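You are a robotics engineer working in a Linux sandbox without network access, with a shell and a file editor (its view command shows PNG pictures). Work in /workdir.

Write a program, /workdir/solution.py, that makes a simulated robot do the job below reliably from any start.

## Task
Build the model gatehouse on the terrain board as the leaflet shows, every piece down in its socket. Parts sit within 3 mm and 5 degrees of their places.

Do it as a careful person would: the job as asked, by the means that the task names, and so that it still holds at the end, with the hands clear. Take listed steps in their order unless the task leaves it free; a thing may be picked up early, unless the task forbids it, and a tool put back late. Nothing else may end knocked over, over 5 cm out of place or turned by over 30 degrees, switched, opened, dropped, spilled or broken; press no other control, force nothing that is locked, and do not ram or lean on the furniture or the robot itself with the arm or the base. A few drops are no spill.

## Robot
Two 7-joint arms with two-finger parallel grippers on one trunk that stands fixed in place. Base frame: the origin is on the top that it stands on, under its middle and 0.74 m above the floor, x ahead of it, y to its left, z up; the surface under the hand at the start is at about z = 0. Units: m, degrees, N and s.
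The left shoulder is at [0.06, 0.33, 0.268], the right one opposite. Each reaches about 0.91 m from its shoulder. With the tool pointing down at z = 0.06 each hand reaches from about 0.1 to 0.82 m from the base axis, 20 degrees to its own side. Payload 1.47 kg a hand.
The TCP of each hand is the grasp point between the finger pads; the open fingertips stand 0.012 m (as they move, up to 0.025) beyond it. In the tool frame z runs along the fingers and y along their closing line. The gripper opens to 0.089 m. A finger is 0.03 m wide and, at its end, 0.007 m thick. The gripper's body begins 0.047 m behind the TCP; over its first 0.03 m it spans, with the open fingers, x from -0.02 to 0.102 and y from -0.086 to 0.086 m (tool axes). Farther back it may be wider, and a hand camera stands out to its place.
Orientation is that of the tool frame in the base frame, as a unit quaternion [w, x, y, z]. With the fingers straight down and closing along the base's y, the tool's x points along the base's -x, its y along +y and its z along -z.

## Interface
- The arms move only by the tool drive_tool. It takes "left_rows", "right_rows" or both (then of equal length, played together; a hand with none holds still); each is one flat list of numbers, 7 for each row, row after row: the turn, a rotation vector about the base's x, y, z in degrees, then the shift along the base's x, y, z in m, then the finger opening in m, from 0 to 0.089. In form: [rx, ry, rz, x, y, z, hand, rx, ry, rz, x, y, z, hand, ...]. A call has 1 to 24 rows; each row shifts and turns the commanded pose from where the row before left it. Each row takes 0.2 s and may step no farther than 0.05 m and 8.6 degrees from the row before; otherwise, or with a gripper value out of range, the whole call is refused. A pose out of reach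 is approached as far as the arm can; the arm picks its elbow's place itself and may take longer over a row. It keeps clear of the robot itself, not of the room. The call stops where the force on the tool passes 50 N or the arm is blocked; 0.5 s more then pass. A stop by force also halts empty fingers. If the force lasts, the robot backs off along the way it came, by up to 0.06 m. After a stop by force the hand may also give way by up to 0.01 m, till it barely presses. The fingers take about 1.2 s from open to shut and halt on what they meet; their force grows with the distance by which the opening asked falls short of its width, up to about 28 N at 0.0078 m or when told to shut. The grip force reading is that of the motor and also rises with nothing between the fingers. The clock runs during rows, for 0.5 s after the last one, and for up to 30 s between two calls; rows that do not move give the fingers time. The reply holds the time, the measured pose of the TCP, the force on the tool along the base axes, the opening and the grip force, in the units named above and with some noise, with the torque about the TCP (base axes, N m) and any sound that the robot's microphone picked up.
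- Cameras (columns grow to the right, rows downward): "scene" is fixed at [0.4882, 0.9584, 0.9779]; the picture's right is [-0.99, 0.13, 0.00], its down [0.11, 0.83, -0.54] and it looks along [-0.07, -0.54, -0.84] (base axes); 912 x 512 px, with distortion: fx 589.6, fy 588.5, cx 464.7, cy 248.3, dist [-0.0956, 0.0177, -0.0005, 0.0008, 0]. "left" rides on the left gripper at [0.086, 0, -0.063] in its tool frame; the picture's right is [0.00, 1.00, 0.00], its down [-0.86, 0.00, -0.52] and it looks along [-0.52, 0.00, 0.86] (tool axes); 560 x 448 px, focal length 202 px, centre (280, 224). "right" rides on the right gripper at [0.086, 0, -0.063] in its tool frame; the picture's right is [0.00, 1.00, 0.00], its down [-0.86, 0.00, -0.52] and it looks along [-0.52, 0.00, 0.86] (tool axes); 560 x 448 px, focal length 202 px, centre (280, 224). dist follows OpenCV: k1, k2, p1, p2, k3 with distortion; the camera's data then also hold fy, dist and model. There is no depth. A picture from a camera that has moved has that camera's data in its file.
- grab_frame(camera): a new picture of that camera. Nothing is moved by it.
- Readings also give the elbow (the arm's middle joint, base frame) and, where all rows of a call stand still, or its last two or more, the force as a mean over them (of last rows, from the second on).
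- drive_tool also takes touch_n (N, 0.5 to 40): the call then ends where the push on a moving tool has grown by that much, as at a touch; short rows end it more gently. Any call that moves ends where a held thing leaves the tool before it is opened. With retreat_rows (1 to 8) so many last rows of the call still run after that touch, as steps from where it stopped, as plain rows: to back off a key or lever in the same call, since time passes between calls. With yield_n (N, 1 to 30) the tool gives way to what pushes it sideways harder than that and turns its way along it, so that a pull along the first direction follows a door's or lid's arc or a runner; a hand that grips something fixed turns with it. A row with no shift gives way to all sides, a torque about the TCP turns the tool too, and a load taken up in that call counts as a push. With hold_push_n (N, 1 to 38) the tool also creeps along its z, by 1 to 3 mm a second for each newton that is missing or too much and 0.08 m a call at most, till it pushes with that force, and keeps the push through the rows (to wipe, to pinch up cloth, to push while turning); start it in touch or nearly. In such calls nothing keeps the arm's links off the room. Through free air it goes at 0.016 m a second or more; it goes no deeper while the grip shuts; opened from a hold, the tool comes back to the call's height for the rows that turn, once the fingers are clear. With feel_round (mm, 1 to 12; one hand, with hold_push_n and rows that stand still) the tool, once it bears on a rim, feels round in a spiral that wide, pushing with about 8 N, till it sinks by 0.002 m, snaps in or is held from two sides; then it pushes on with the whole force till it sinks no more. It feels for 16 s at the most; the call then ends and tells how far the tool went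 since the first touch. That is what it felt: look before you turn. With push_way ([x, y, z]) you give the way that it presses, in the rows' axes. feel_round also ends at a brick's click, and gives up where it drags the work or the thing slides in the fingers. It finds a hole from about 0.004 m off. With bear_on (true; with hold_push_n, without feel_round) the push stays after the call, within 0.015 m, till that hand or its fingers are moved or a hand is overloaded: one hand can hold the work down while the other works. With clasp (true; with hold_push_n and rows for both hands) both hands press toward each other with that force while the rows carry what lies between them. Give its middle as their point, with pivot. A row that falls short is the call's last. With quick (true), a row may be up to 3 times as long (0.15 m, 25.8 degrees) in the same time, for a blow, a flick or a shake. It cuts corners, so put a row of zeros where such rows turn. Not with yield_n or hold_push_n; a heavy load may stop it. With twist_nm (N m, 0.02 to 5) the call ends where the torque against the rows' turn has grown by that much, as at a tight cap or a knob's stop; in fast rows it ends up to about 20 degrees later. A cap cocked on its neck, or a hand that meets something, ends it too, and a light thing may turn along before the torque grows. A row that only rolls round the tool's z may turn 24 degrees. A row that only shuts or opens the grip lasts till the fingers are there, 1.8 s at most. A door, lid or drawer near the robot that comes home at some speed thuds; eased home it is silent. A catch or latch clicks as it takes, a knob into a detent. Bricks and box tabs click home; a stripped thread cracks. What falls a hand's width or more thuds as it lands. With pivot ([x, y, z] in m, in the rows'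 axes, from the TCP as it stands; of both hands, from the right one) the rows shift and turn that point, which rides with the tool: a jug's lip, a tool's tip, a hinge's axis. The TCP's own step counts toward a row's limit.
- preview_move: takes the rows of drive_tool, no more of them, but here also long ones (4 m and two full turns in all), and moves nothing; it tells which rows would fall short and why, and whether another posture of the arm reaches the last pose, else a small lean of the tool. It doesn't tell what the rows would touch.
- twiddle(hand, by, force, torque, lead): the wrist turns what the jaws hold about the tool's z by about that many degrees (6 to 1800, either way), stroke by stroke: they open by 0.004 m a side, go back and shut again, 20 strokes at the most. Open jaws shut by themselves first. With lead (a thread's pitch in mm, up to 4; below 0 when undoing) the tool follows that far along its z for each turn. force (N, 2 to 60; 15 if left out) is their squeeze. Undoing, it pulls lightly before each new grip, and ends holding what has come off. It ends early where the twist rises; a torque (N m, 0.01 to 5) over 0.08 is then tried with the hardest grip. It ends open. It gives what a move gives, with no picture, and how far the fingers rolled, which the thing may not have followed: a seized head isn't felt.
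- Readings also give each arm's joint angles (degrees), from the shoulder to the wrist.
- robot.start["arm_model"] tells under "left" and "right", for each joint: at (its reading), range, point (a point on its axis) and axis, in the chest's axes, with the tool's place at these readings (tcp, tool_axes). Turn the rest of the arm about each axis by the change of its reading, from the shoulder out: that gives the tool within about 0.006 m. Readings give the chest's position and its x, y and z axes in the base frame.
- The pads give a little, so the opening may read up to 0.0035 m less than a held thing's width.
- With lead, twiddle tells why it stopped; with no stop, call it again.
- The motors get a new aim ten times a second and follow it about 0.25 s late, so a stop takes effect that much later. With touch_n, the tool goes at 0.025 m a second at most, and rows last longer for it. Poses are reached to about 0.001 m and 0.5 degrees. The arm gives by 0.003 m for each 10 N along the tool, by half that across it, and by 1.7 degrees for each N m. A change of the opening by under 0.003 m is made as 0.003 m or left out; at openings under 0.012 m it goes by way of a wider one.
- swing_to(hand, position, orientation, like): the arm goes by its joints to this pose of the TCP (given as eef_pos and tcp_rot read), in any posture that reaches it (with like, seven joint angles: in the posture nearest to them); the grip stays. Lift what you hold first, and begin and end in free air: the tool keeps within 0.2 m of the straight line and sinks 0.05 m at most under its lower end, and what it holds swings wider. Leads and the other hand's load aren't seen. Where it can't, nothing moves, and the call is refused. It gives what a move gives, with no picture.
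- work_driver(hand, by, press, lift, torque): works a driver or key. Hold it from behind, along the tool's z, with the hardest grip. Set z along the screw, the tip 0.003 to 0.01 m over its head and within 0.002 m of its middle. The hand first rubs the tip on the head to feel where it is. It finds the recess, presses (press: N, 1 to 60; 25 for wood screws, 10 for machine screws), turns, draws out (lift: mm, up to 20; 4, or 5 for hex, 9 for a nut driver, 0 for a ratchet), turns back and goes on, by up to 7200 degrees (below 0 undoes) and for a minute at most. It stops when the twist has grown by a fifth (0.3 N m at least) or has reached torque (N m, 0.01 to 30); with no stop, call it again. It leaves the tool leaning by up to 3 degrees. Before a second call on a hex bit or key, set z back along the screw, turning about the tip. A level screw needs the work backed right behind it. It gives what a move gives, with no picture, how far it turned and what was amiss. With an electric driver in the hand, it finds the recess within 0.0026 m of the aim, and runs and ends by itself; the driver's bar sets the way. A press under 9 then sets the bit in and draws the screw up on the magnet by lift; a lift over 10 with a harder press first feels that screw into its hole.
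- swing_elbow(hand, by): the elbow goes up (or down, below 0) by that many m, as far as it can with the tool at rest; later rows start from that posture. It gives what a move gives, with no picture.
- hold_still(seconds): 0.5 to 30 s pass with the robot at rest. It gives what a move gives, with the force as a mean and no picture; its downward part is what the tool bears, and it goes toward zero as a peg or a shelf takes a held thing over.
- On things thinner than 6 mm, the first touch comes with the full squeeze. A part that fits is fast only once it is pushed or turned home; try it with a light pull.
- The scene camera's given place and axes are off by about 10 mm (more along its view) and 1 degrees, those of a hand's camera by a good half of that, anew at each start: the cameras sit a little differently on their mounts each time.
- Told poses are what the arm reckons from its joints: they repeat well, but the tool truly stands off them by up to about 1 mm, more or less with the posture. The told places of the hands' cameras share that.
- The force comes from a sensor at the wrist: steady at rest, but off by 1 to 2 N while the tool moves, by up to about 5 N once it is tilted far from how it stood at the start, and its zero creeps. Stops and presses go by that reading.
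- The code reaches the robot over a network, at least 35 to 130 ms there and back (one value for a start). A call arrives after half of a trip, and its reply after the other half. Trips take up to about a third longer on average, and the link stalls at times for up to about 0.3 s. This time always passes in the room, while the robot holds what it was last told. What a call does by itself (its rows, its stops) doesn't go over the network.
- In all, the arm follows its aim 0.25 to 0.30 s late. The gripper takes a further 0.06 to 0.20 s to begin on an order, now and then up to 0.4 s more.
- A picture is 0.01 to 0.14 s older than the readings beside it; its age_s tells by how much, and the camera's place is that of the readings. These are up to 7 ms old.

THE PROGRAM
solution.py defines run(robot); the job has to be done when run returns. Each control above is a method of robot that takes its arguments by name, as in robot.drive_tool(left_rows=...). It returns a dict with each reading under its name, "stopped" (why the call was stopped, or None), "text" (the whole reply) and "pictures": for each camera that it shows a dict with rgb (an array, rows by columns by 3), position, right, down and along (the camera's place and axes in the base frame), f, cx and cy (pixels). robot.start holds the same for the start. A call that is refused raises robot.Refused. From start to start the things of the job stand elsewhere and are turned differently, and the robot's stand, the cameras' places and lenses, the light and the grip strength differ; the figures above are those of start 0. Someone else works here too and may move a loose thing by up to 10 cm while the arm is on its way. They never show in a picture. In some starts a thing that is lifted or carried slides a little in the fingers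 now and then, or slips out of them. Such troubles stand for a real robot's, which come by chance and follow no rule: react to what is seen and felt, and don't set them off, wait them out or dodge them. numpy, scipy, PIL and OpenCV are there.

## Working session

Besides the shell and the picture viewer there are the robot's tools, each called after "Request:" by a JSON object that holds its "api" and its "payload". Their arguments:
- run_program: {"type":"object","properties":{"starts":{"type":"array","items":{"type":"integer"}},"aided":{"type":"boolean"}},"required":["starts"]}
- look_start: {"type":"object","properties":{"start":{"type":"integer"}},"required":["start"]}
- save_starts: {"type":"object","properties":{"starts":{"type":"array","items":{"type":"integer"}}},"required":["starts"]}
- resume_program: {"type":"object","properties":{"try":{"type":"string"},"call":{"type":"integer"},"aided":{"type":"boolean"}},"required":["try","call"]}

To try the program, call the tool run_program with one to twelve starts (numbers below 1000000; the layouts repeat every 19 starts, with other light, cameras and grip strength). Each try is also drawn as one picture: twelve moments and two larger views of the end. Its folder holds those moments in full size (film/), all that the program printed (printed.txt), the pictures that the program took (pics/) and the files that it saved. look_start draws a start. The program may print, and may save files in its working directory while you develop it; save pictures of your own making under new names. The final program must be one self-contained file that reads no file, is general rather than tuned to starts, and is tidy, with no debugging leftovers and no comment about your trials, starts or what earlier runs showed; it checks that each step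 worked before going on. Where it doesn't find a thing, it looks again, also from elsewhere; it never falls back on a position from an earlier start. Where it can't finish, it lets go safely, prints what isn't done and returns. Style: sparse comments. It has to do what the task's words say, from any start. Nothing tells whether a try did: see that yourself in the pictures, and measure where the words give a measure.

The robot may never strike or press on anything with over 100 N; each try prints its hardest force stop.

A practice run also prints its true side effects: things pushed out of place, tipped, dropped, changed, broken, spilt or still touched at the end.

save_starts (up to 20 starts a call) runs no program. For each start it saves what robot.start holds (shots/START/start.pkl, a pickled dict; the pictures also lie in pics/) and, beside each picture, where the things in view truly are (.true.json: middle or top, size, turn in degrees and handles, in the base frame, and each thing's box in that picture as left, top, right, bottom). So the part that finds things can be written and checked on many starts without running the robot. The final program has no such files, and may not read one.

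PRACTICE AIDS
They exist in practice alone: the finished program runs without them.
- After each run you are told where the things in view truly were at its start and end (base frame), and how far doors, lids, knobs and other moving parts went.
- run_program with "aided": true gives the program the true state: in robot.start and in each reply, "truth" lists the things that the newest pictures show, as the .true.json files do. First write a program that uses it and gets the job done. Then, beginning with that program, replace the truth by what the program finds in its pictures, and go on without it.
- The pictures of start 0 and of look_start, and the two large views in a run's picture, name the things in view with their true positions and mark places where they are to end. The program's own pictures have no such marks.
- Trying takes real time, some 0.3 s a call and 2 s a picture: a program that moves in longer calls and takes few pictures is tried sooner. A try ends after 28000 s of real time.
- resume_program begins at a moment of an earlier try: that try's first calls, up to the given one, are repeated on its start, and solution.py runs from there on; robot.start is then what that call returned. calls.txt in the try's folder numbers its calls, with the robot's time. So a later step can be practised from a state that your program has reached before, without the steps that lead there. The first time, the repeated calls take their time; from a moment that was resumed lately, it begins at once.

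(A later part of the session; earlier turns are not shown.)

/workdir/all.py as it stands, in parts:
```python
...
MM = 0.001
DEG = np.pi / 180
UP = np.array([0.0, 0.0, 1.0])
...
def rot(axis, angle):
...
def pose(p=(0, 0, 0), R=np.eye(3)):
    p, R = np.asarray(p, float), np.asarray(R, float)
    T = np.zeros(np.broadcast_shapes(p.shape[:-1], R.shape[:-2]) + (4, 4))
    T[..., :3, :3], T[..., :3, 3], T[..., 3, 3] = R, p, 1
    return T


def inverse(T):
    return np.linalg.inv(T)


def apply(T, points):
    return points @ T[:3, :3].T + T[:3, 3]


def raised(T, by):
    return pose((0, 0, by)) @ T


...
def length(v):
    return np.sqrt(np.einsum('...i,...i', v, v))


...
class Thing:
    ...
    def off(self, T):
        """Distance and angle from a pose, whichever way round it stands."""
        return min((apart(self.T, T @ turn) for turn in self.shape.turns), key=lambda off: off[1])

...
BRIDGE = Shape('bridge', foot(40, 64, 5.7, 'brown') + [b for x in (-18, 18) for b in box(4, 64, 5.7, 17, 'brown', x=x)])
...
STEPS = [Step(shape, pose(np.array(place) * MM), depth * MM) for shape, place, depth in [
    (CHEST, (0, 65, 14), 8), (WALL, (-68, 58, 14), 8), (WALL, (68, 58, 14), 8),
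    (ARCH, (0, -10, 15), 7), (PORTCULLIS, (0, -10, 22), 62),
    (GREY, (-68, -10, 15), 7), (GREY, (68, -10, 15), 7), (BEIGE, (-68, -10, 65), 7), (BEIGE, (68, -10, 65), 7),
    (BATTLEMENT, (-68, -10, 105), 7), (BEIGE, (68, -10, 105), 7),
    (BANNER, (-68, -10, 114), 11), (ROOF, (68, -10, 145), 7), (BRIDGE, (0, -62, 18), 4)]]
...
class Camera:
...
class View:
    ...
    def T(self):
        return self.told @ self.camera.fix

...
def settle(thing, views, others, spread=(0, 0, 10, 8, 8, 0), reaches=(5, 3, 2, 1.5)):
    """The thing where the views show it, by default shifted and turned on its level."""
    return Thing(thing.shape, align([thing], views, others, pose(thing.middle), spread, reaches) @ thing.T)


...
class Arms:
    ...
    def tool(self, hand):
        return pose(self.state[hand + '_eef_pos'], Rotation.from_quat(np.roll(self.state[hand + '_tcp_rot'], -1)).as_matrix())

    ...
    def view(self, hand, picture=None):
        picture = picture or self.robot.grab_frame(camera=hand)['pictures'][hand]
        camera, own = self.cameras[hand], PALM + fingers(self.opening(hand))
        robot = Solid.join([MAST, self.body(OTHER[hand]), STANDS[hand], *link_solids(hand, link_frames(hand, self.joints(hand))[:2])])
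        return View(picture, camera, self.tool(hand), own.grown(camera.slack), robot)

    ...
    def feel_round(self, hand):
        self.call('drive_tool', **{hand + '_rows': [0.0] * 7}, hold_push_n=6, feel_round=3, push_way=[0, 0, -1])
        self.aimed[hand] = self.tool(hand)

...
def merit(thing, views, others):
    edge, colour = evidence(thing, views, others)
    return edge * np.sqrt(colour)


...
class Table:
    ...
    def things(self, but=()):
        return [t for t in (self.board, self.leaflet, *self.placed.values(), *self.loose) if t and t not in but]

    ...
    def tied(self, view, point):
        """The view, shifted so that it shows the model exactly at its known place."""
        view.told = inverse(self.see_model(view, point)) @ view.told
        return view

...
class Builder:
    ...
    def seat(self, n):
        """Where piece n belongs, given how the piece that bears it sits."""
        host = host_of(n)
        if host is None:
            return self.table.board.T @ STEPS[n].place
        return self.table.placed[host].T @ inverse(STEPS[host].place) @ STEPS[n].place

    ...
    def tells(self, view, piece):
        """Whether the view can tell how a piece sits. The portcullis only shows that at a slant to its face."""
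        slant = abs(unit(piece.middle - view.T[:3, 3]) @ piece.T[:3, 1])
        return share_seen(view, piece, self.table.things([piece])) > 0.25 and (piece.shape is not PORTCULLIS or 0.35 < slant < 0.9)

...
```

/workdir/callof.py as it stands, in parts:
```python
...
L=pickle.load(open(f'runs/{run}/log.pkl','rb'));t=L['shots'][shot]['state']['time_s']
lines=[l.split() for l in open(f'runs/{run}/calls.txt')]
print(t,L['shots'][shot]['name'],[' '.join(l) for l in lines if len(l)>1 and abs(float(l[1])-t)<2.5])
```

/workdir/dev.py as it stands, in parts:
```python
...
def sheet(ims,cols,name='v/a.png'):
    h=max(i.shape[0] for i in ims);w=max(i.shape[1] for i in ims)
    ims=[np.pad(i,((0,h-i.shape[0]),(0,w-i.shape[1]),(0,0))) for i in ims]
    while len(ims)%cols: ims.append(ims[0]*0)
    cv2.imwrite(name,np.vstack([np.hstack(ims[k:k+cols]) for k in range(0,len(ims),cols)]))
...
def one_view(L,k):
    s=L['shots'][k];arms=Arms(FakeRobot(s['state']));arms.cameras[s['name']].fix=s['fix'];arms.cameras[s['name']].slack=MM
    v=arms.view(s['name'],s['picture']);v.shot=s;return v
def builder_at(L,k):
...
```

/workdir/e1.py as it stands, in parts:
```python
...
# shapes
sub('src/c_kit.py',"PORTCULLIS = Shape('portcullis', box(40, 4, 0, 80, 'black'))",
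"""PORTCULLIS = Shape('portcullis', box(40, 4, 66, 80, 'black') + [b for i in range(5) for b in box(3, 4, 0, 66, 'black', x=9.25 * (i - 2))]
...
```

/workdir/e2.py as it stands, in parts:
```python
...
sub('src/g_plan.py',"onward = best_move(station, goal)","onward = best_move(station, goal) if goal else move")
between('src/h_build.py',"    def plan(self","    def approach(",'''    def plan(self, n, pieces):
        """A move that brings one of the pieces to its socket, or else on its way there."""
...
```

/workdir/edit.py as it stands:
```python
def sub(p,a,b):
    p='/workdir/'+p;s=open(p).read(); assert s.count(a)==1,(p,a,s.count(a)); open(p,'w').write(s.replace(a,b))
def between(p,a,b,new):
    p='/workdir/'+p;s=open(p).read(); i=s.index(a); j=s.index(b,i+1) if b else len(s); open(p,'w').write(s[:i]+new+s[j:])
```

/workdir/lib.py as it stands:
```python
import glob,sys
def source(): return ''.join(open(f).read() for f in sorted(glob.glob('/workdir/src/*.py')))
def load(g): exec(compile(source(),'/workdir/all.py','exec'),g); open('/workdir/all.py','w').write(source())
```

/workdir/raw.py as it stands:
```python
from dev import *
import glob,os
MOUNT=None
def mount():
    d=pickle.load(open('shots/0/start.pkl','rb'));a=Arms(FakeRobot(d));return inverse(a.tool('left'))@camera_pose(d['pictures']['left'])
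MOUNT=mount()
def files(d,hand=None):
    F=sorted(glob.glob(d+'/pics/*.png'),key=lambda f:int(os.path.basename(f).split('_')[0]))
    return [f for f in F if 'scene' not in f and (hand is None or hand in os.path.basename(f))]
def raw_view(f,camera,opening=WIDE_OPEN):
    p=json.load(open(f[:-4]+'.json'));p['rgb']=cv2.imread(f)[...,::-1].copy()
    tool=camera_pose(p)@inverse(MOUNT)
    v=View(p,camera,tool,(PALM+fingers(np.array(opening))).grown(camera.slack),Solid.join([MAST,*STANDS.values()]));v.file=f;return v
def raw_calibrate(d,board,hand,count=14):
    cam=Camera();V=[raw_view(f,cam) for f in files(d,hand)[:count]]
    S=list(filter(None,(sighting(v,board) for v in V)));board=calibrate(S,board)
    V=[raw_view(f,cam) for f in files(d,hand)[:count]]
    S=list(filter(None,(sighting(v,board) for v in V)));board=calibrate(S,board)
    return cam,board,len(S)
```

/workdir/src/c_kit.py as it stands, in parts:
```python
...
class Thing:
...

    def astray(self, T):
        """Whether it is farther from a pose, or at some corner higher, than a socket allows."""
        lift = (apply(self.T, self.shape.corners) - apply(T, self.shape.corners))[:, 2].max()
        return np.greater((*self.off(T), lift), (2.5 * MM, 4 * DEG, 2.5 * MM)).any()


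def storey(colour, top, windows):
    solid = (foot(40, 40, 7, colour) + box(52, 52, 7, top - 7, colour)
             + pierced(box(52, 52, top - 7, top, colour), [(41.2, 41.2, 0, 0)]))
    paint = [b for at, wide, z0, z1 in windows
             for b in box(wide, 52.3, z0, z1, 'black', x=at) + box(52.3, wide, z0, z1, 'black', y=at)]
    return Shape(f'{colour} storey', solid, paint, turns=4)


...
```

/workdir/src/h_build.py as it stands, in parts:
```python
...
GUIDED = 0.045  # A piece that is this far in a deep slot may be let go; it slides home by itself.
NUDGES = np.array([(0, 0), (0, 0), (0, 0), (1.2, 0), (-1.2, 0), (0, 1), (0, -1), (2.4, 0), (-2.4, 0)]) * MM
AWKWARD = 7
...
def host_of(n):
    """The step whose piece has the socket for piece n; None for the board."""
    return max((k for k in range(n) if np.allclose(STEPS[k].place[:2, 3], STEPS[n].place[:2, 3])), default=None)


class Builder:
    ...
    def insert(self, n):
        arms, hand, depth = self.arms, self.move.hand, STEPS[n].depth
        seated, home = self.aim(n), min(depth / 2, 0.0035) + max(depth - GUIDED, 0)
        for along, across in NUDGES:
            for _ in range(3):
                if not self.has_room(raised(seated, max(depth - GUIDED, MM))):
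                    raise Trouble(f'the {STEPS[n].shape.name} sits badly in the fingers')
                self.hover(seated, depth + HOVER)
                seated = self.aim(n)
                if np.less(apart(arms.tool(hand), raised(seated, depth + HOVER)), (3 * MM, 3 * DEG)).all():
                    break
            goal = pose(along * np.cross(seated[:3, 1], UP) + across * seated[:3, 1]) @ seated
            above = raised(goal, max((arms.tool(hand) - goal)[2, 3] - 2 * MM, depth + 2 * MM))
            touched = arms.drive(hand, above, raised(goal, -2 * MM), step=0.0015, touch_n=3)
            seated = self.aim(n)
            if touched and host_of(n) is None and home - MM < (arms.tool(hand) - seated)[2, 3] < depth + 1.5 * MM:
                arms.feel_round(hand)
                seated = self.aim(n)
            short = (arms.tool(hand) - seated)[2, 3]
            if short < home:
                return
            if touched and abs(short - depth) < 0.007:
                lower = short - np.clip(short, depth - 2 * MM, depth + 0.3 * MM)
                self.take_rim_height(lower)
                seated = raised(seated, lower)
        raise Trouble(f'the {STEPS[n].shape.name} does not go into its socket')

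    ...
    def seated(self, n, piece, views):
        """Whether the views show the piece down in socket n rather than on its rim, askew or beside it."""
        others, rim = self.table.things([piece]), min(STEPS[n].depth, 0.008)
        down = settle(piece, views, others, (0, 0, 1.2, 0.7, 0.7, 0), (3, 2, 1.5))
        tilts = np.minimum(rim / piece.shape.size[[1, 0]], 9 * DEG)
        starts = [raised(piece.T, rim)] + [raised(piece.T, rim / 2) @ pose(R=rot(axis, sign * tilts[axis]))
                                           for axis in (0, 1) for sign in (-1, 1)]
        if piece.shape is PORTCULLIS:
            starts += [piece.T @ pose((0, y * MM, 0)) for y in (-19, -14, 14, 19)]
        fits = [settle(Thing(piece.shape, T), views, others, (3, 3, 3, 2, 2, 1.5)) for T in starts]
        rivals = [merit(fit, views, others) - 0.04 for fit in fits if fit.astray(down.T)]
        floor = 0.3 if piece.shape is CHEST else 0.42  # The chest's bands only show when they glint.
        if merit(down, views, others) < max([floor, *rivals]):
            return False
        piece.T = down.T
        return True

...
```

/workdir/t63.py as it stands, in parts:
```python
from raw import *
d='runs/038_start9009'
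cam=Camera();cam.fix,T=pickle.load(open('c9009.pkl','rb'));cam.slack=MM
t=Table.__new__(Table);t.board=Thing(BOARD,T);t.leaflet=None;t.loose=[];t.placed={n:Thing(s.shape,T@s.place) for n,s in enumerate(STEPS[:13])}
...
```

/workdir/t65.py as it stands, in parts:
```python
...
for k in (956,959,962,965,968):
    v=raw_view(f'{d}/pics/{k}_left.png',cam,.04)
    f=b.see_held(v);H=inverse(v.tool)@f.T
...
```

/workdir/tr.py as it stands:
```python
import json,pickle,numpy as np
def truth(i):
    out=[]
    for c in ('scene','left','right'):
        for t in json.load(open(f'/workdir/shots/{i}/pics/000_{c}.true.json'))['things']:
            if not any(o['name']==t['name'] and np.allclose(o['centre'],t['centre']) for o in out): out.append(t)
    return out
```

View /workdir/v/a.png

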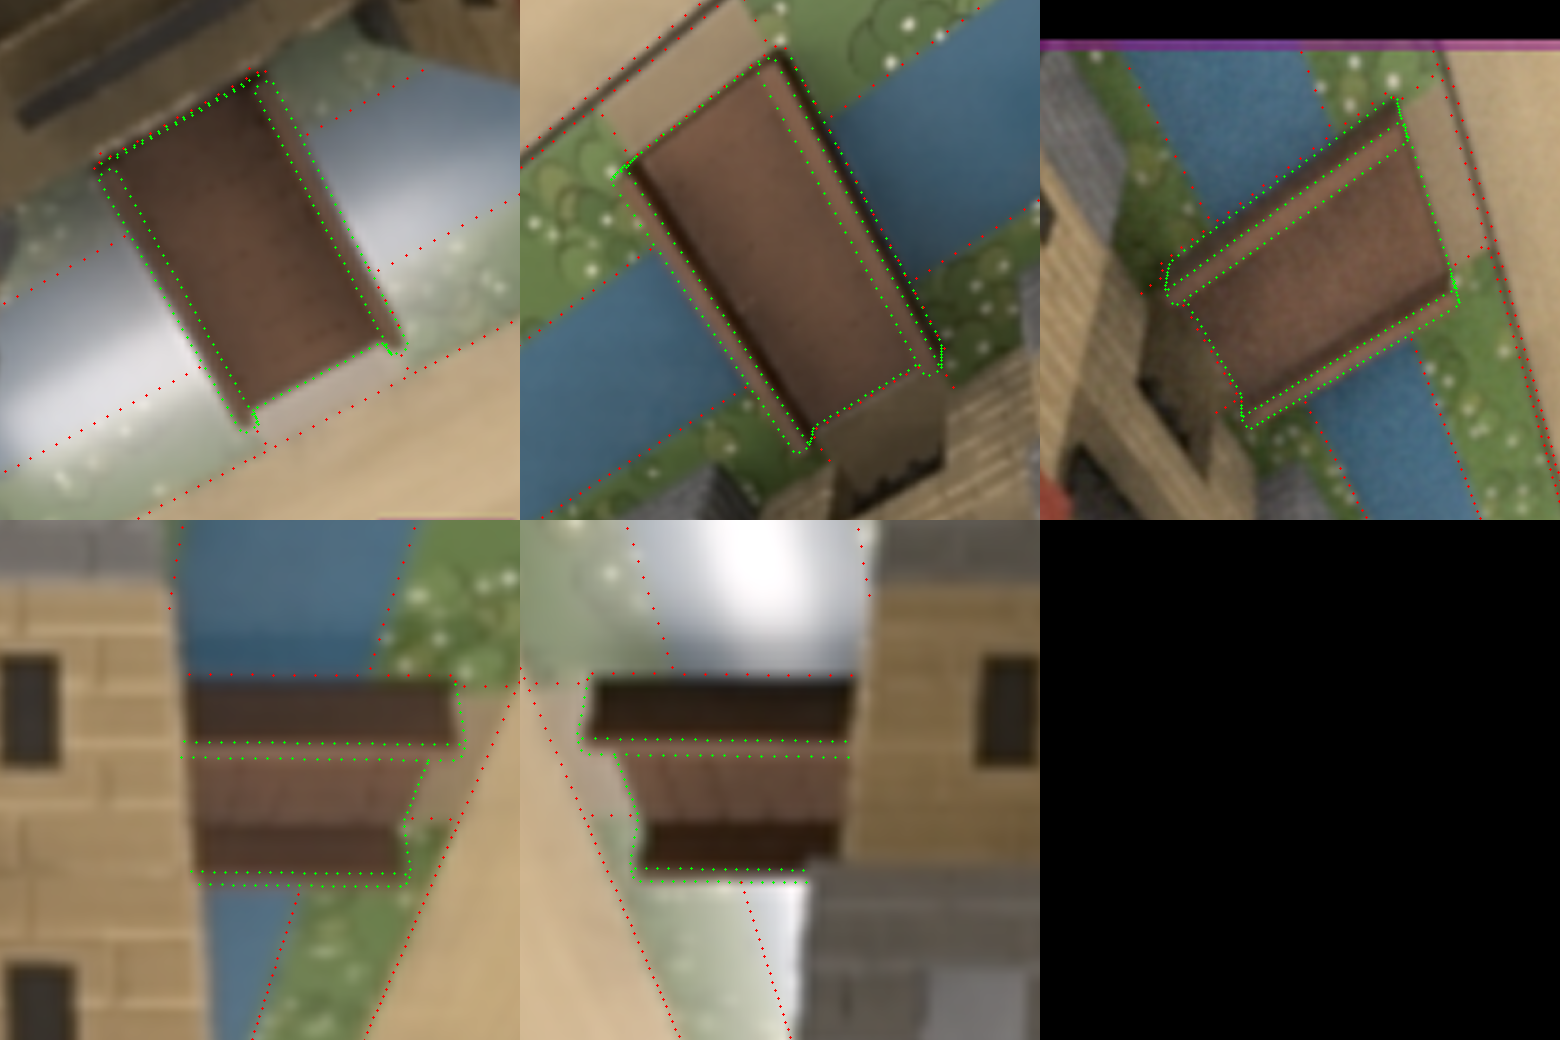

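```bash
cd /workdir && export OMP_NUM_THREADS=1 && for r in runs/03[3-6]*; do sed -n '/^STEP 13 /,$p' $r/notes.txt | grep -A4 FEEL | grep -E "FEEL|model moved" | cut -c1-75 | paste - - ; done; cat > t69.py <<'E'
from dev import *
import glob
def show(name,b,p,W):
    t=b.table;others=t.things([p]);out=[]
    for m in range(2,len(W)+1):
        views=W[:m];rim=.004;down=settle(p,views,others,(0,0,1.2,.7,.7,0),(3,2,1.5))
        tilts = np.minimum(rim / p.shape.size[[1, 0]], 9 * DEG)
        starts = [raised(p.T, rim)] + [raised(p.T, rim / 2) @ pose(R=rot(axis, sign * tilts[axis])) for axis in (0, 1) for sign in (-1, 1)]
        fits=[settle(Thing(p.shape, T), views, others, (3, 3, 3, 2, 2, 1.5)) for T in starts];m0=merit(down,views,others)
        for f in fits:
            D=inverse(b.seat(13))@f.T;g=merit(f,views,others)-m0
            if g>.04: out.append((m,round(g,2),*(D[:3,3]*1000).round(1).tolist(),round(apply(D,BRIDGE.corners[BRIDGE.corners[:,2]==0])[:,2].max()*1000,1),round(f.off(down.T)[0]*1000,1),round(f.off(down.T)[1]/DEG,1)))
    print(name,len(W));[print('    ',*o) for o in out]
for r in sorted(glob.glob('runs/03[3-6]*')):
    L=pickle.load(open(r+'/log.pkl','rb'));S=L['shots']
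    first=next(k for k in range(len(S)) if all(s['world'] and len(s['world']['placed'])==14 for s in S[k:]))
    b=builder_at(L,len(S)-1);t=b.table;V=[t.tied(one_view(L,k),t.board.middle+.05*UP) for k in range(first+1,len(S))]
    p=t.placed[13];p.T=b.seat(13);show(r,b,p,[v for v in V if b.tells(v,p)])
import t63
b=t63.b;t=b.table;t.placed[13]=t63.Thing(t63.BRIDGE,b.seat(13))
V=[t.tied(t63.raw_view(f'{t63.d}/pics/{k}_left.png',t63.cam,.048),t.board.middle+.05*UP) for k in (978,982,985,993,998,1001,1004)]
t.placed[13].T=b.seat(13);show('FAILED',b,t.placed[13],V)
E
python3 t69.py
```

```text
  FEEL [-5.4, -7.1, 8.8] None	  model moved [-0.2, -0.8, 0.0] 0.3 rest [-0.0, -0.0, -0.1] [-0.0, 0.1, -0.
  FEEL [0.4, 0.3, 1.1] stopped in row 1 (right hand): it sank and bears aga	  model moved [0.1, -0.2, 0.0] 0.0 rest [0.0, -0.0, 0.4] [-0.0, -0.3, 0.0] 
  FEEL [-5.1, 1.3, -1.3] None	  model moved [-0.0, -0.1, 0.0] 0.1 rest [-0.0, -0.0, 0.6] [0.1, -0.3, -0.0
  FEEL [0.4, 1.6, 0.1] stopped in row 1 (left hand): it sank and bears agai	  model moved [-0.4, -0.2, 0.0] 0.0 rest [0.0, -0.0, 1.0] [0.3, 0.0, 0.0] e
  FEEL [1.1, 0.1, 0.8] stopped in row 1 (left hand): it sank and bears agai	  model moved [0.2, 0.3, -0.0] 0.0 rest [0.0, 0.0, -0.3] [0.1, -0.3, -0.0] 
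  FEEL [0.4, -0.3, 0.7] stopped in row 1 (left hand): it sank and bears aga	  model moved [-0.0, 0.1, -0.0] 0.0 rest [0.0, 0.0, -0.3] [0.1, -0.4, 0.0] 
  FEEL [0.3, 1.9, 0.4] stopped in row 1 (left hand): it sank and bears agai	  model moved [0.0, 0.1, 0.0] 0.2 rest [-0.0, 0.0, -0.1] [-0.1, -0.3, -0.0]
runs/033_start38 5
runs/033_start45 5
runs/033_start48 4
runs/033_start49 5
     5 0.04 0.4 0.2 0.7 1.2 0.8 0.9
runs/033_start54 5
     5 0.04 -0.5 -0.0 1.2 1.6 1.2 0.9
     5 0.04 -0.4 -0.0 1.0 1.3 1.0 0.4
     5 0.05 -0.6 0.1 0.9 1.4 0.9 1.4
runs/033_start56 6
runs/034_start39 3
runs/034_start40 5
runs/034_start41 5
     2 0.04 0.7 0.3 0.6 2.8 0.9 3.6
runs/034_start42 3
runs/034_start43 2
runs/034_start44 6
runs/035_start44 3
runs/035_start46 3
runs/035_start47 4
runs/035_start50 4
runs/035_start51 5
     3 0.16 -0.4 -0.8 2.3 2.6 2.3 0.5
     3 0.15 -0.4 -0.8 2.1 2.6 2.2 0.7
     3 0.16 -0.4 -0.8 2.2 2.8 2.2 1.0
     3 0.16 -0.2 -0.8 2.1 2.7 2.2 1.2
     3 0.15 -0.7 -0.7 2.0 2.4 2.1 0.8
     4 0.1 -0.4 -0.7 2.3 2.7 2.4 0.6
     4 0.1 -0.4 -0.7 2.0 2.4 2.1 0.5
     4 0.11 -0.5 -0.6 1.9 2.9 2.0 1.8
     4 0.11 -0.0 -0.8 2.3 3.1 2.3 1.7
     4 0.09 -1.0 -0.6 1.5 2.6 1.7 2.4
     5 0.08 -0.3 -0.7 2.5 2.8 2.5 0.6
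     5 0.08 -0.3 -0.6 1.9 2.7 1.9 1.2
     5 0.09 -0.4 -0.5 1.7 2.9 1.7 2.1
     5 0.09 0.2 -0.7 2.0 2.9 2.1 2.3
     5 0.06 -1.0 -0.6 1.5 2.7 1.8 2.4
runs/035_start52 3
runs/036_start50 4
runs/036_start51 3
     3 0.05 -0.1 -0.7 2.2 2.7 2.3 0.9
     3 0.05 -0.0 -0.6 1.8 2.8 1.9 1.7
     3 0.04 -0.3 -0.6 1.7 3.0 1.9 2.3
runs/036_start53 3
runs/036_start55 4
runs/036_start57 5
runs/036_start60 5
FAILED 7
     2 0.12 -0.3 -2.0 1.5 2.8 2.7 2.4
     2 0.13 -0.2 -2.2 1.0 2.8 2.5 3.3
     2 0.12 -0.2 -1.9 1.3 2.0 2.4 1.3
     2 0.05 1.1 -2.1 1.7 4.2 2.9 4.7
     2 0.12 -1.0 -2.1 1.6 3.9 2.9 3.8
     3 0.14 -0.4 -2.1 1.5 2.9 2.6 2.5
     3 0.15 -0.2 -2.2 1.0 2.8 2.5 3.3
     3 0.13 -0.2 -2.1 1.2 2.3 2.5 2.1
     3 0.13 0.4 -2.2 0.9 2.8 2.4 3.1
     3 0.14 -1.0 -2.1 1.6 3.9 2.9 3.8
     4 0.17 -0.4 -2.2 1.3 3.1 2.7 3.1
     4 0.17 -0.4 -2.3 1.2 3.2 2.7 3.4
     4 0.17 -0.3 -2.2 1.3 2.8 2.7 2.8
     4 0.16 0.3 -2.2 1.1 3.1 2.6 3.1
     4 0.18 -0.7 -2.2 1.3 3.5 2.8 3.5
     5 0.21 -0.4 -2.2 1.7 3.5 2.5 3.2
     5 0.21 -0.4 -2.2 1.6 3.6 2.4 3.5
     5 0.21 -0.4 -2.1 1.6 3.2 2.4 2.8
     5 0.2 -0.2 -2.2 1.5 3.3 2.3 3.2
     5 0.21 -0.5 -2.2 1.6 3.6 2.5 3.3
     6 0.16 -0.3 -2.1 1.8 3.5 2.5 2.9
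     6 0.16 -0.3 -2.2 1.7 3.6 2.4 3.3
     6 0.15 -0.3 -2.1 1.7 3.2 2.4 2.6
     6 0.16 -0.2 -2.1 1.6 3.2 2.3 2.9
     6 0.16 -0.5 -2.1 1.7 3.6 2.5 3.1
     7 0.18 -0.3 -2.1 1.7 3.4 2.2 3.0
     7 0.18 -0.3 -2.2 1.6 3.5 2.2 3.3
     7 0.18 -0.3 -2.1 1.6 3.3 2.1 2.9
     7 0.18 -0.2 -2.2 1.6 3.3 2.1 3.1
     7 0.18 -0.4 -2.1 1.7 3.5 2.2 3.1
```

```bash
cd /workdir && export OMP_NUM_THREADS=1 && python3 - <<'E'
from edit import *
between('src/c_kit.py','    def astray(self, T):','\n\ndef storey','''    def astray(self, seat):
        """Whether it is well off its seat, or shifted and lifted enough to hang on the socket's rim."""
        lift = (apply(self.T, self.shape.corners) - apply(seat, self.shape.corners))[:, 2].max()
        hangs = length((self.T - seat)[:2, 3]) > 1.6 * MM and lift > 2.5 * MM
        return hangs or np.greater(self.off(seat), (2.8 * MM, 4 * DEG)).any()
''')
sub('src/h_build.py',"if fit.astray(down.T)]","if fit.astray(self.seat(n))]")
sub('src/h_build.py','''            if touched and host_of(n) is None and home - MM < (arms.tool(hand) - seated)[2, 3] < depth + 1.5 * MM:
                arms.feel_round(hand)
''','''            short = (arms.tool(hand) - seated)[2, 3]
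            if host_of(n) is None and short < depth + 1.5 * MM and (depth < SHALLOW or touched and short > home):
                arms.feel_round(hand)
''')
sub('src/h_build.py','''NUDGES =''','''SHALLOW = 0.005  # In a socket that is less deep, the hand's height cannot tell the floor from the rim.
NUDGES =''')
E
python3 t64.py 2>&1 | head -8 | cut -c1-14; timeout 570 python3 t66.py | grep -v "\[\]"
```

```text
978 1 False do
982 2 False do
985 3 False do
989 3 False do
993 4 False do
998 5 False do
1001 6 False d
1004 7 False d
runs/033_start45 6 ['0/2:00']
runs/033_start48 6 ['0/3:00']
runs/033_start56 6 ['0/3:00']
runs/034_start39 6 ['0/2:00', '0/3:00']
runs/034_start41 7 ['0/2:00', '0/3:00', '8/2:00']
runs/034_start43 5 ['6/2:00']
runs/034_start44 7 ['4/2:00']
runs/035_start46 5 ['0/2:00']
runs/035_start47 6 ['6/3:00']
runs/035_start51 7 ['6/2:00']
runs/036_start53 5 ['0/2:00']
runs/036_start55 5 ['3/2:10']
runs/036_start60 6 ['0/2:00', '13/2:01']
Counter({(2, True, True): 318, (3, True, True): 256, (2, False, False): 10, (3, False, False): 5, (2, True, False): 1, (2, False, True): 1})
```

```bash
cd /workdir && export OMP_NUM_THREADS=1 && python3 - <<'E'
from raw import *
d='runs/038_start9009';F=files(d);print(len(F))
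C=[l.split() for l in open(d+'/calls.txt')];G=[float(c[1]) for c in C if c[3]=='grab_frame'];print(len(G))
F=F[-len(G):];sel=[(f,t) for f,t in zip(F,G) if 860<t<1465][::4]
ims=[]
for f,t in sel:
    im=cv2.resize(cv2.imread(f),None,fx=.55,fy=.55,interpolation=cv2.INTER_AREA);cv2.putText(im,f'{os.path.basename(f)[:-4]} {t:.0f}s',(3,14),0,.5,(0,255,255),1);ims.append(im)
sheet(ims,6)
E
```

```text
235
233
```

View /workdir/v/a.png

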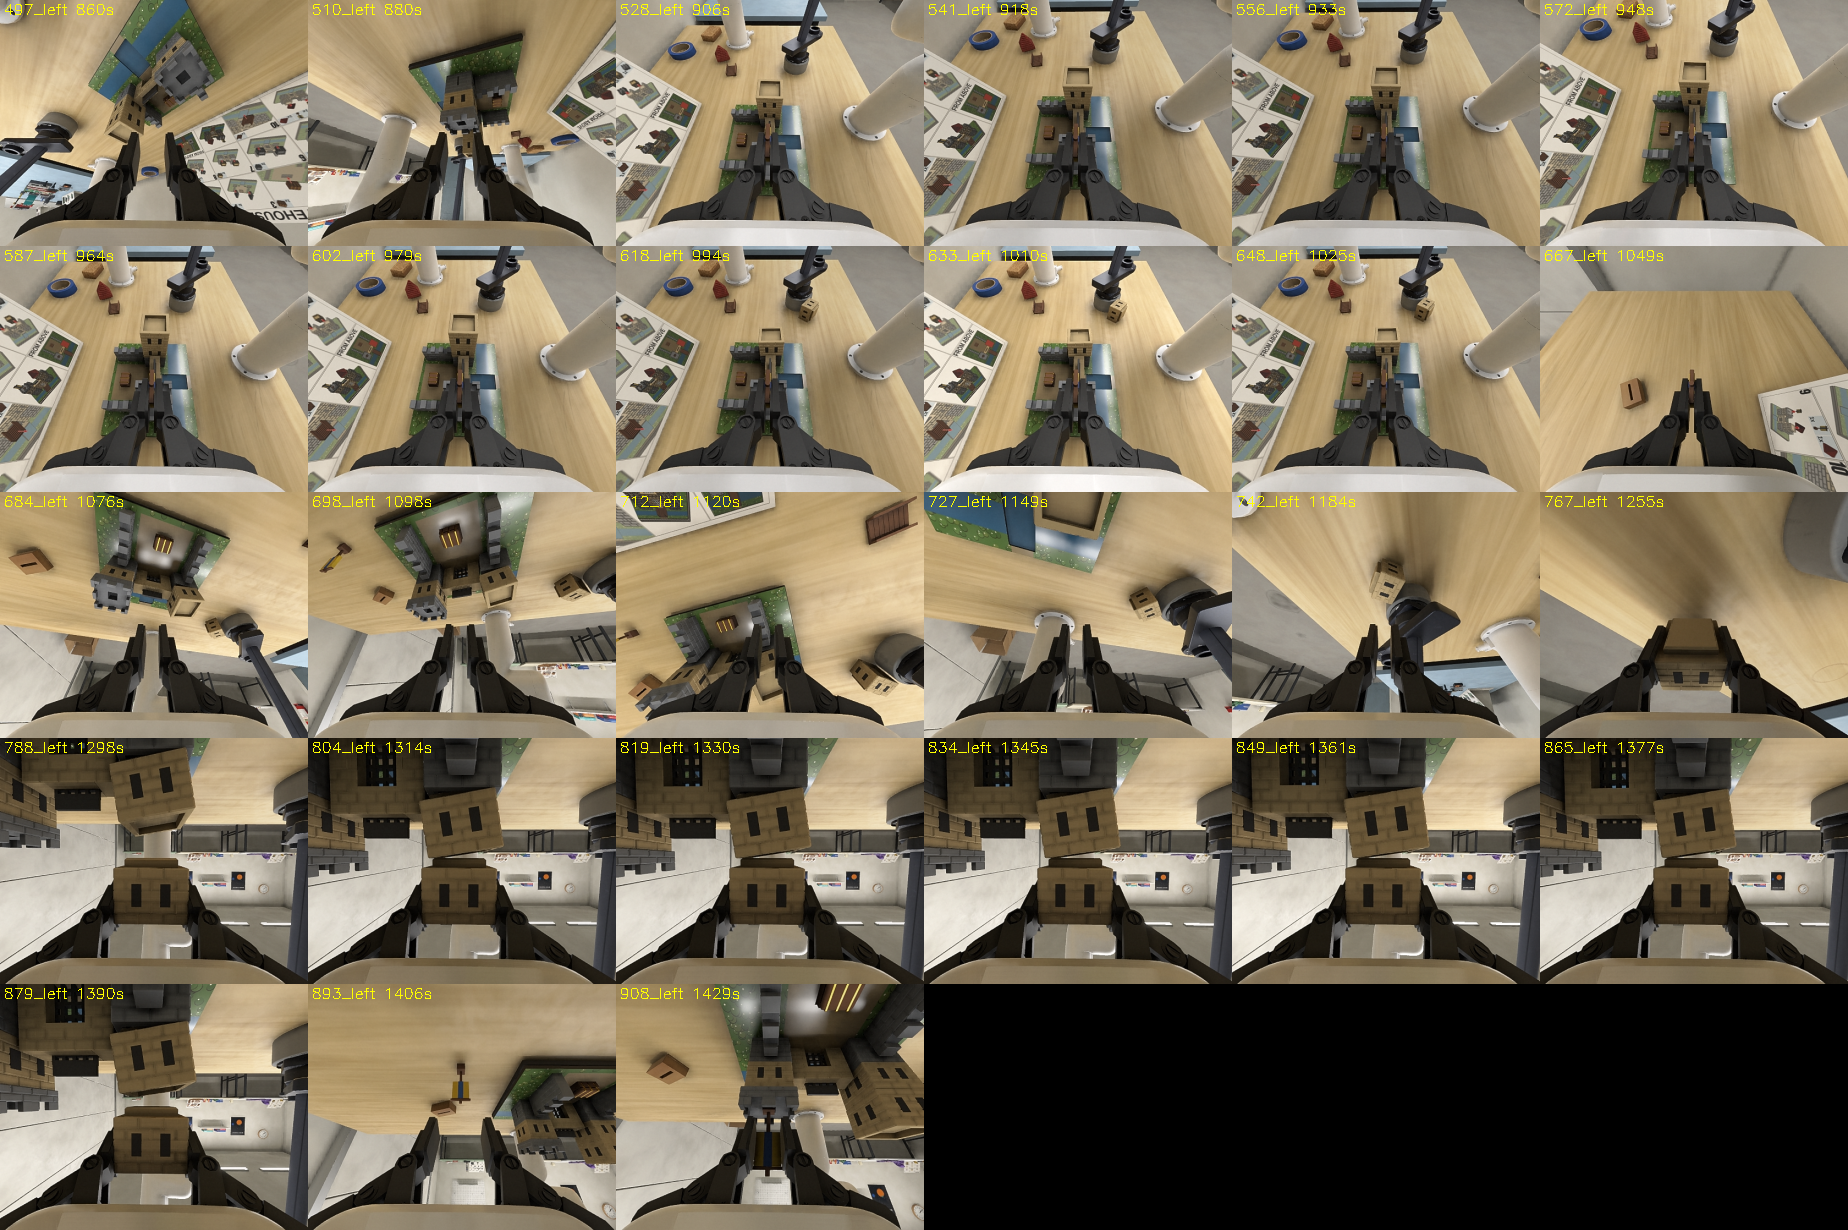

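```bash
cd /workdir && export OMP_NUM_THREADS=1 && cat > t70.py <<'E'
from raw import *
d='runs/038_start9009';cam=Camera();cam.fix,T=pickle.load(open('c9009.pkl','rb'));cam.slack=MM
seat=T@STEPS[11].place;ims=[]
for f in files(d):
    k=int(os.path.basename(f).split('_')[0])
    if 515<k<662:
        v=raw_view(f,cam,.005);D=inverse(seat)@v.tool
        print(k,(D[:3,3]*1000).round(1),D[:3,2].round(2),round(np.degrees(np.arctan2(D[0,2],-D[2,2])),1))
        if k in (518,521,528,531,534,538,541,556,572,587,602,606,609,612,615,618):
            im=cv2.imread(f)[130:390,190:370];im=(255*(im/255)**.6).astype(np.uint8);im=cv2.resize(im,None,fx=1.7,fy=1.7,interpolation=cv2.INTER_CUBIC);cv2.putText(im,str(k),(3,14),0,.5,(0,255,255),1);ims.append(im)
sheet(ims,6)
E
python3 t70.py
```

```text
517 [-194.    46.9   24.3] [-0.35 -0.06 -0.93] -20.5
521 [-190.1   47.7  -36.4] [-0.35 -0.06 -0.93] -20.5
528 [-18.4  -0.3 102.1] [ 0.87  0.01 -0.5 ] 60.0
531 [-18.5   0.9  78. ] [ 0.87  0.01 -0.5 ] 59.9
534 [-23.7   0.7  74.3] [ 0.87  0.01 -0.5 ] 60.0
537 [-23.5   0.9  74.3] [ 0.87 -0.   -0.5 ] 60.0
541 [-22.5   0.6  85.2] [ 0.84  0.   -0.54] 57.1
545 [-23.2   1.2  84.4] [ 0.84  0.   -0.54] 57.1
549 [-24.3   1.   84.6] [ 0.84  0.01 -0.54] 57.2
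552 [-23.3   1.4  75.4] [ 0.84  0.01 -0.55] 56.9
556 [-23.2   1.2  84.6] [ 0.84  0.   -0.54] 57.3
560 [-23.4   1.   84.6] [ 0.84  0.   -0.54] 57.4
565 [-23.6   1.2  84.7] [ 0.84  0.01 -0.55] 56.8
568 [-23.3   1.5  76.1] [ 0.81  0.01 -0.59] 53.9
572 [-22.3   0.8  86.2] [ 0.81  0.01 -0.59] 53.6
576 [-23.    1.7  84.6] [ 0.85 -0.   -0.53] 57.8
580 [-22.8   1.5  84.7] [ 0.85  0.01 -0.53] 57.8
583 [-23.9   1.1  74.8] [ 0.84  0.01 -0.54] 57.5
587 [-23.    1.7  84.6] [ 0.85  0.01 -0.53] 58.2
591 [-21.7   0.9  84.9] [ 0.84  0.01 -0.54] 57.5
595 [-23.2   1.3  84.9] [ 0.85  0.01 -0.53] 57.7
598 [-21.5   1.3  74.7] [ 0.85  0.01 -0.53] 57.8
602 [-21.9   1.6  84.6] [ 0.85  0.01 -0.53] 57.8
606 [-23.    0.9  84.4] [ 0.85  0.   -0.53] 58.1
610 [-22.5   0.3  84.6] [ 0.85  0.02 -0.53] 58.1
614 [-22.3  -0.6  75. ] [ 0.85  0.   -0.53] 58.0
618 [-23.5  -0.1  84.7] [ 0.85  0.01 -0.53] 57.7
622 [-21.8   0.6  84.4] [ 0.85  0.   -0.53] 57.8
626 [-22.5   0.2  84.9] [ 0.85  0.   -0.53] 57.8
629 [-22.5   2.1  74.7] [ 0.85  0.01 -0.53] 57.8
633 [-22.2   0.6  84.6] [ 0.85  0.02 -0.53] 58.0
637 [-21.9   0.4  84.7] [ 0.85  0.   -0.53] 57.7
641 [-22.8   0.   84.7] [ 0.85  0.01 -0.53] 57.7
644 [-24.3   0.9  74.6] [ 0.85  0.01 -0.53] 58.1
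648 [-22.8   1.   84.7] [ 0.84  0.01 -0.54] 57.4
652 [-22.6   0.7  84.3] [ 0.85  0.01 -0.53] 57.7
656 [-22.3   0.7  83.9] [ 0.85  0.01 -0.53] 58.1
659 [-20.5   0.3  74.9] [ 0.84  0.01 -0.54] 57.5
```

View /workdir/v/a.png

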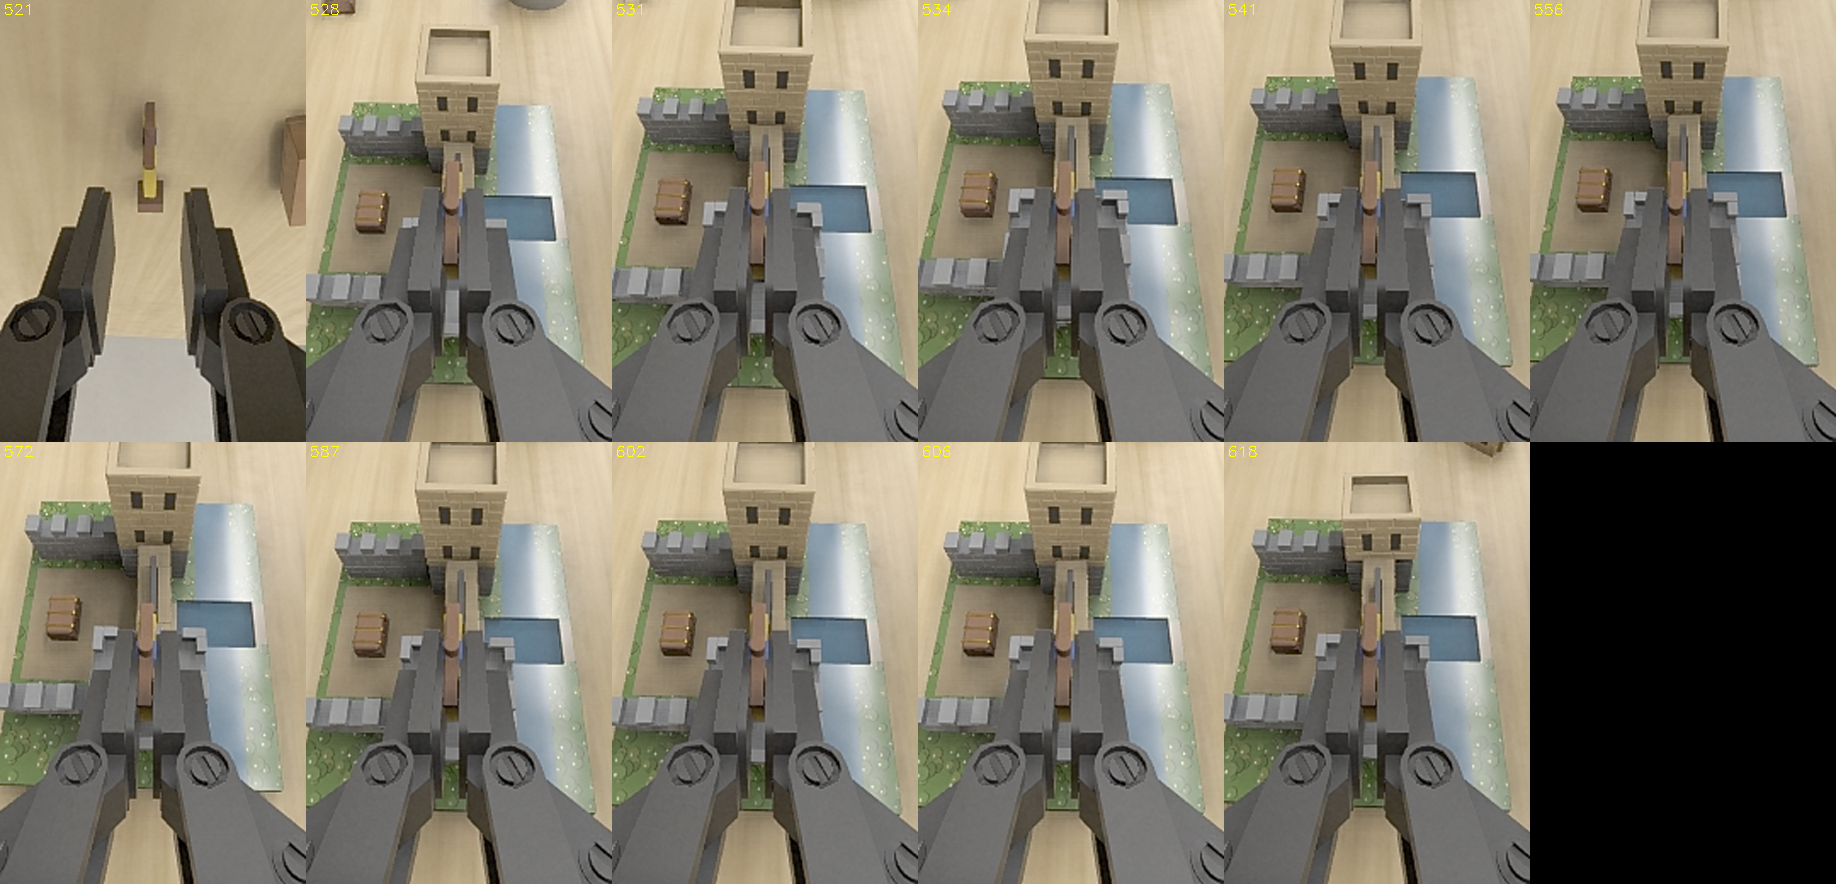

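```bash
cd /workdir && export OMP_NUM_THREADS=1 && python3 - <<'E'
from raw import *
d='runs/038_start9009';ims=[]
for k in (606,610,614,618):
    im=cv2.imread(f'{d}/pics/{k}_left.png')[40:330,170:460];im=(255*(im/255)**.7).astype(np.uint8);im=cv2.resize(im,None,fx=2,fy=2,interpolation=cv2.INTER_CUBIC);cv2.putText(im,str(k),(3,14),0,.5,(0,255,255),1);ims.append(im)
f=glob.glob(d+'/film/*991s.png')[0];im=cv2.imread(f);print(im.shape);h,w=im.shape[:2]
ims.append(cv2.resize(im[:int(h*.8),int(w*.22):int(w*.22)+int(h*.8)+60],(580,580),interpolation=cv2.INTER_CUBIC))
im=cv2.imread(f'{d}/pics/622_left.png')[40:330,170:460];ims.append(cv2.resize(im,None,fx=2,fy=2,interpolation=cv2.INTER_CUBIC))
sheet(ims,3)
E
awk '$2>975 && $2<1000' runs/038_start9009/calls.txt | tr '\n' ';'
```

```text
(400, 640, 3)
549 975.5 s hold_still;550 975.5 s grab_frame;551 977.1 s drive_tool;552 977.9 s drive_tool;553 979.1 s hold_still;554 979.1 s grab_frame;555 981.0 s drive_tool;556 981.9 s drive_tool;557 982.9 s hold_still;558 983.0 s grab_frame;559 984.9 s drive_tool;560 985.7 s drive_tool;561 986.8 s hold_still;562 986.8 s grab_frame;563 989.9 s drive_tool;564 990.9 s hold_still;565 991.0 s grab_frame;566 992.5 s drive_tool;567 993.3 s drive_tool;568 994.4 s hold_still;569 994.5 s grab_frame;570 996.4 s drive_tool;571 997.3 s drive_tool;572 998.3 s hold_still;573 998.4 s grab_frame;
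```

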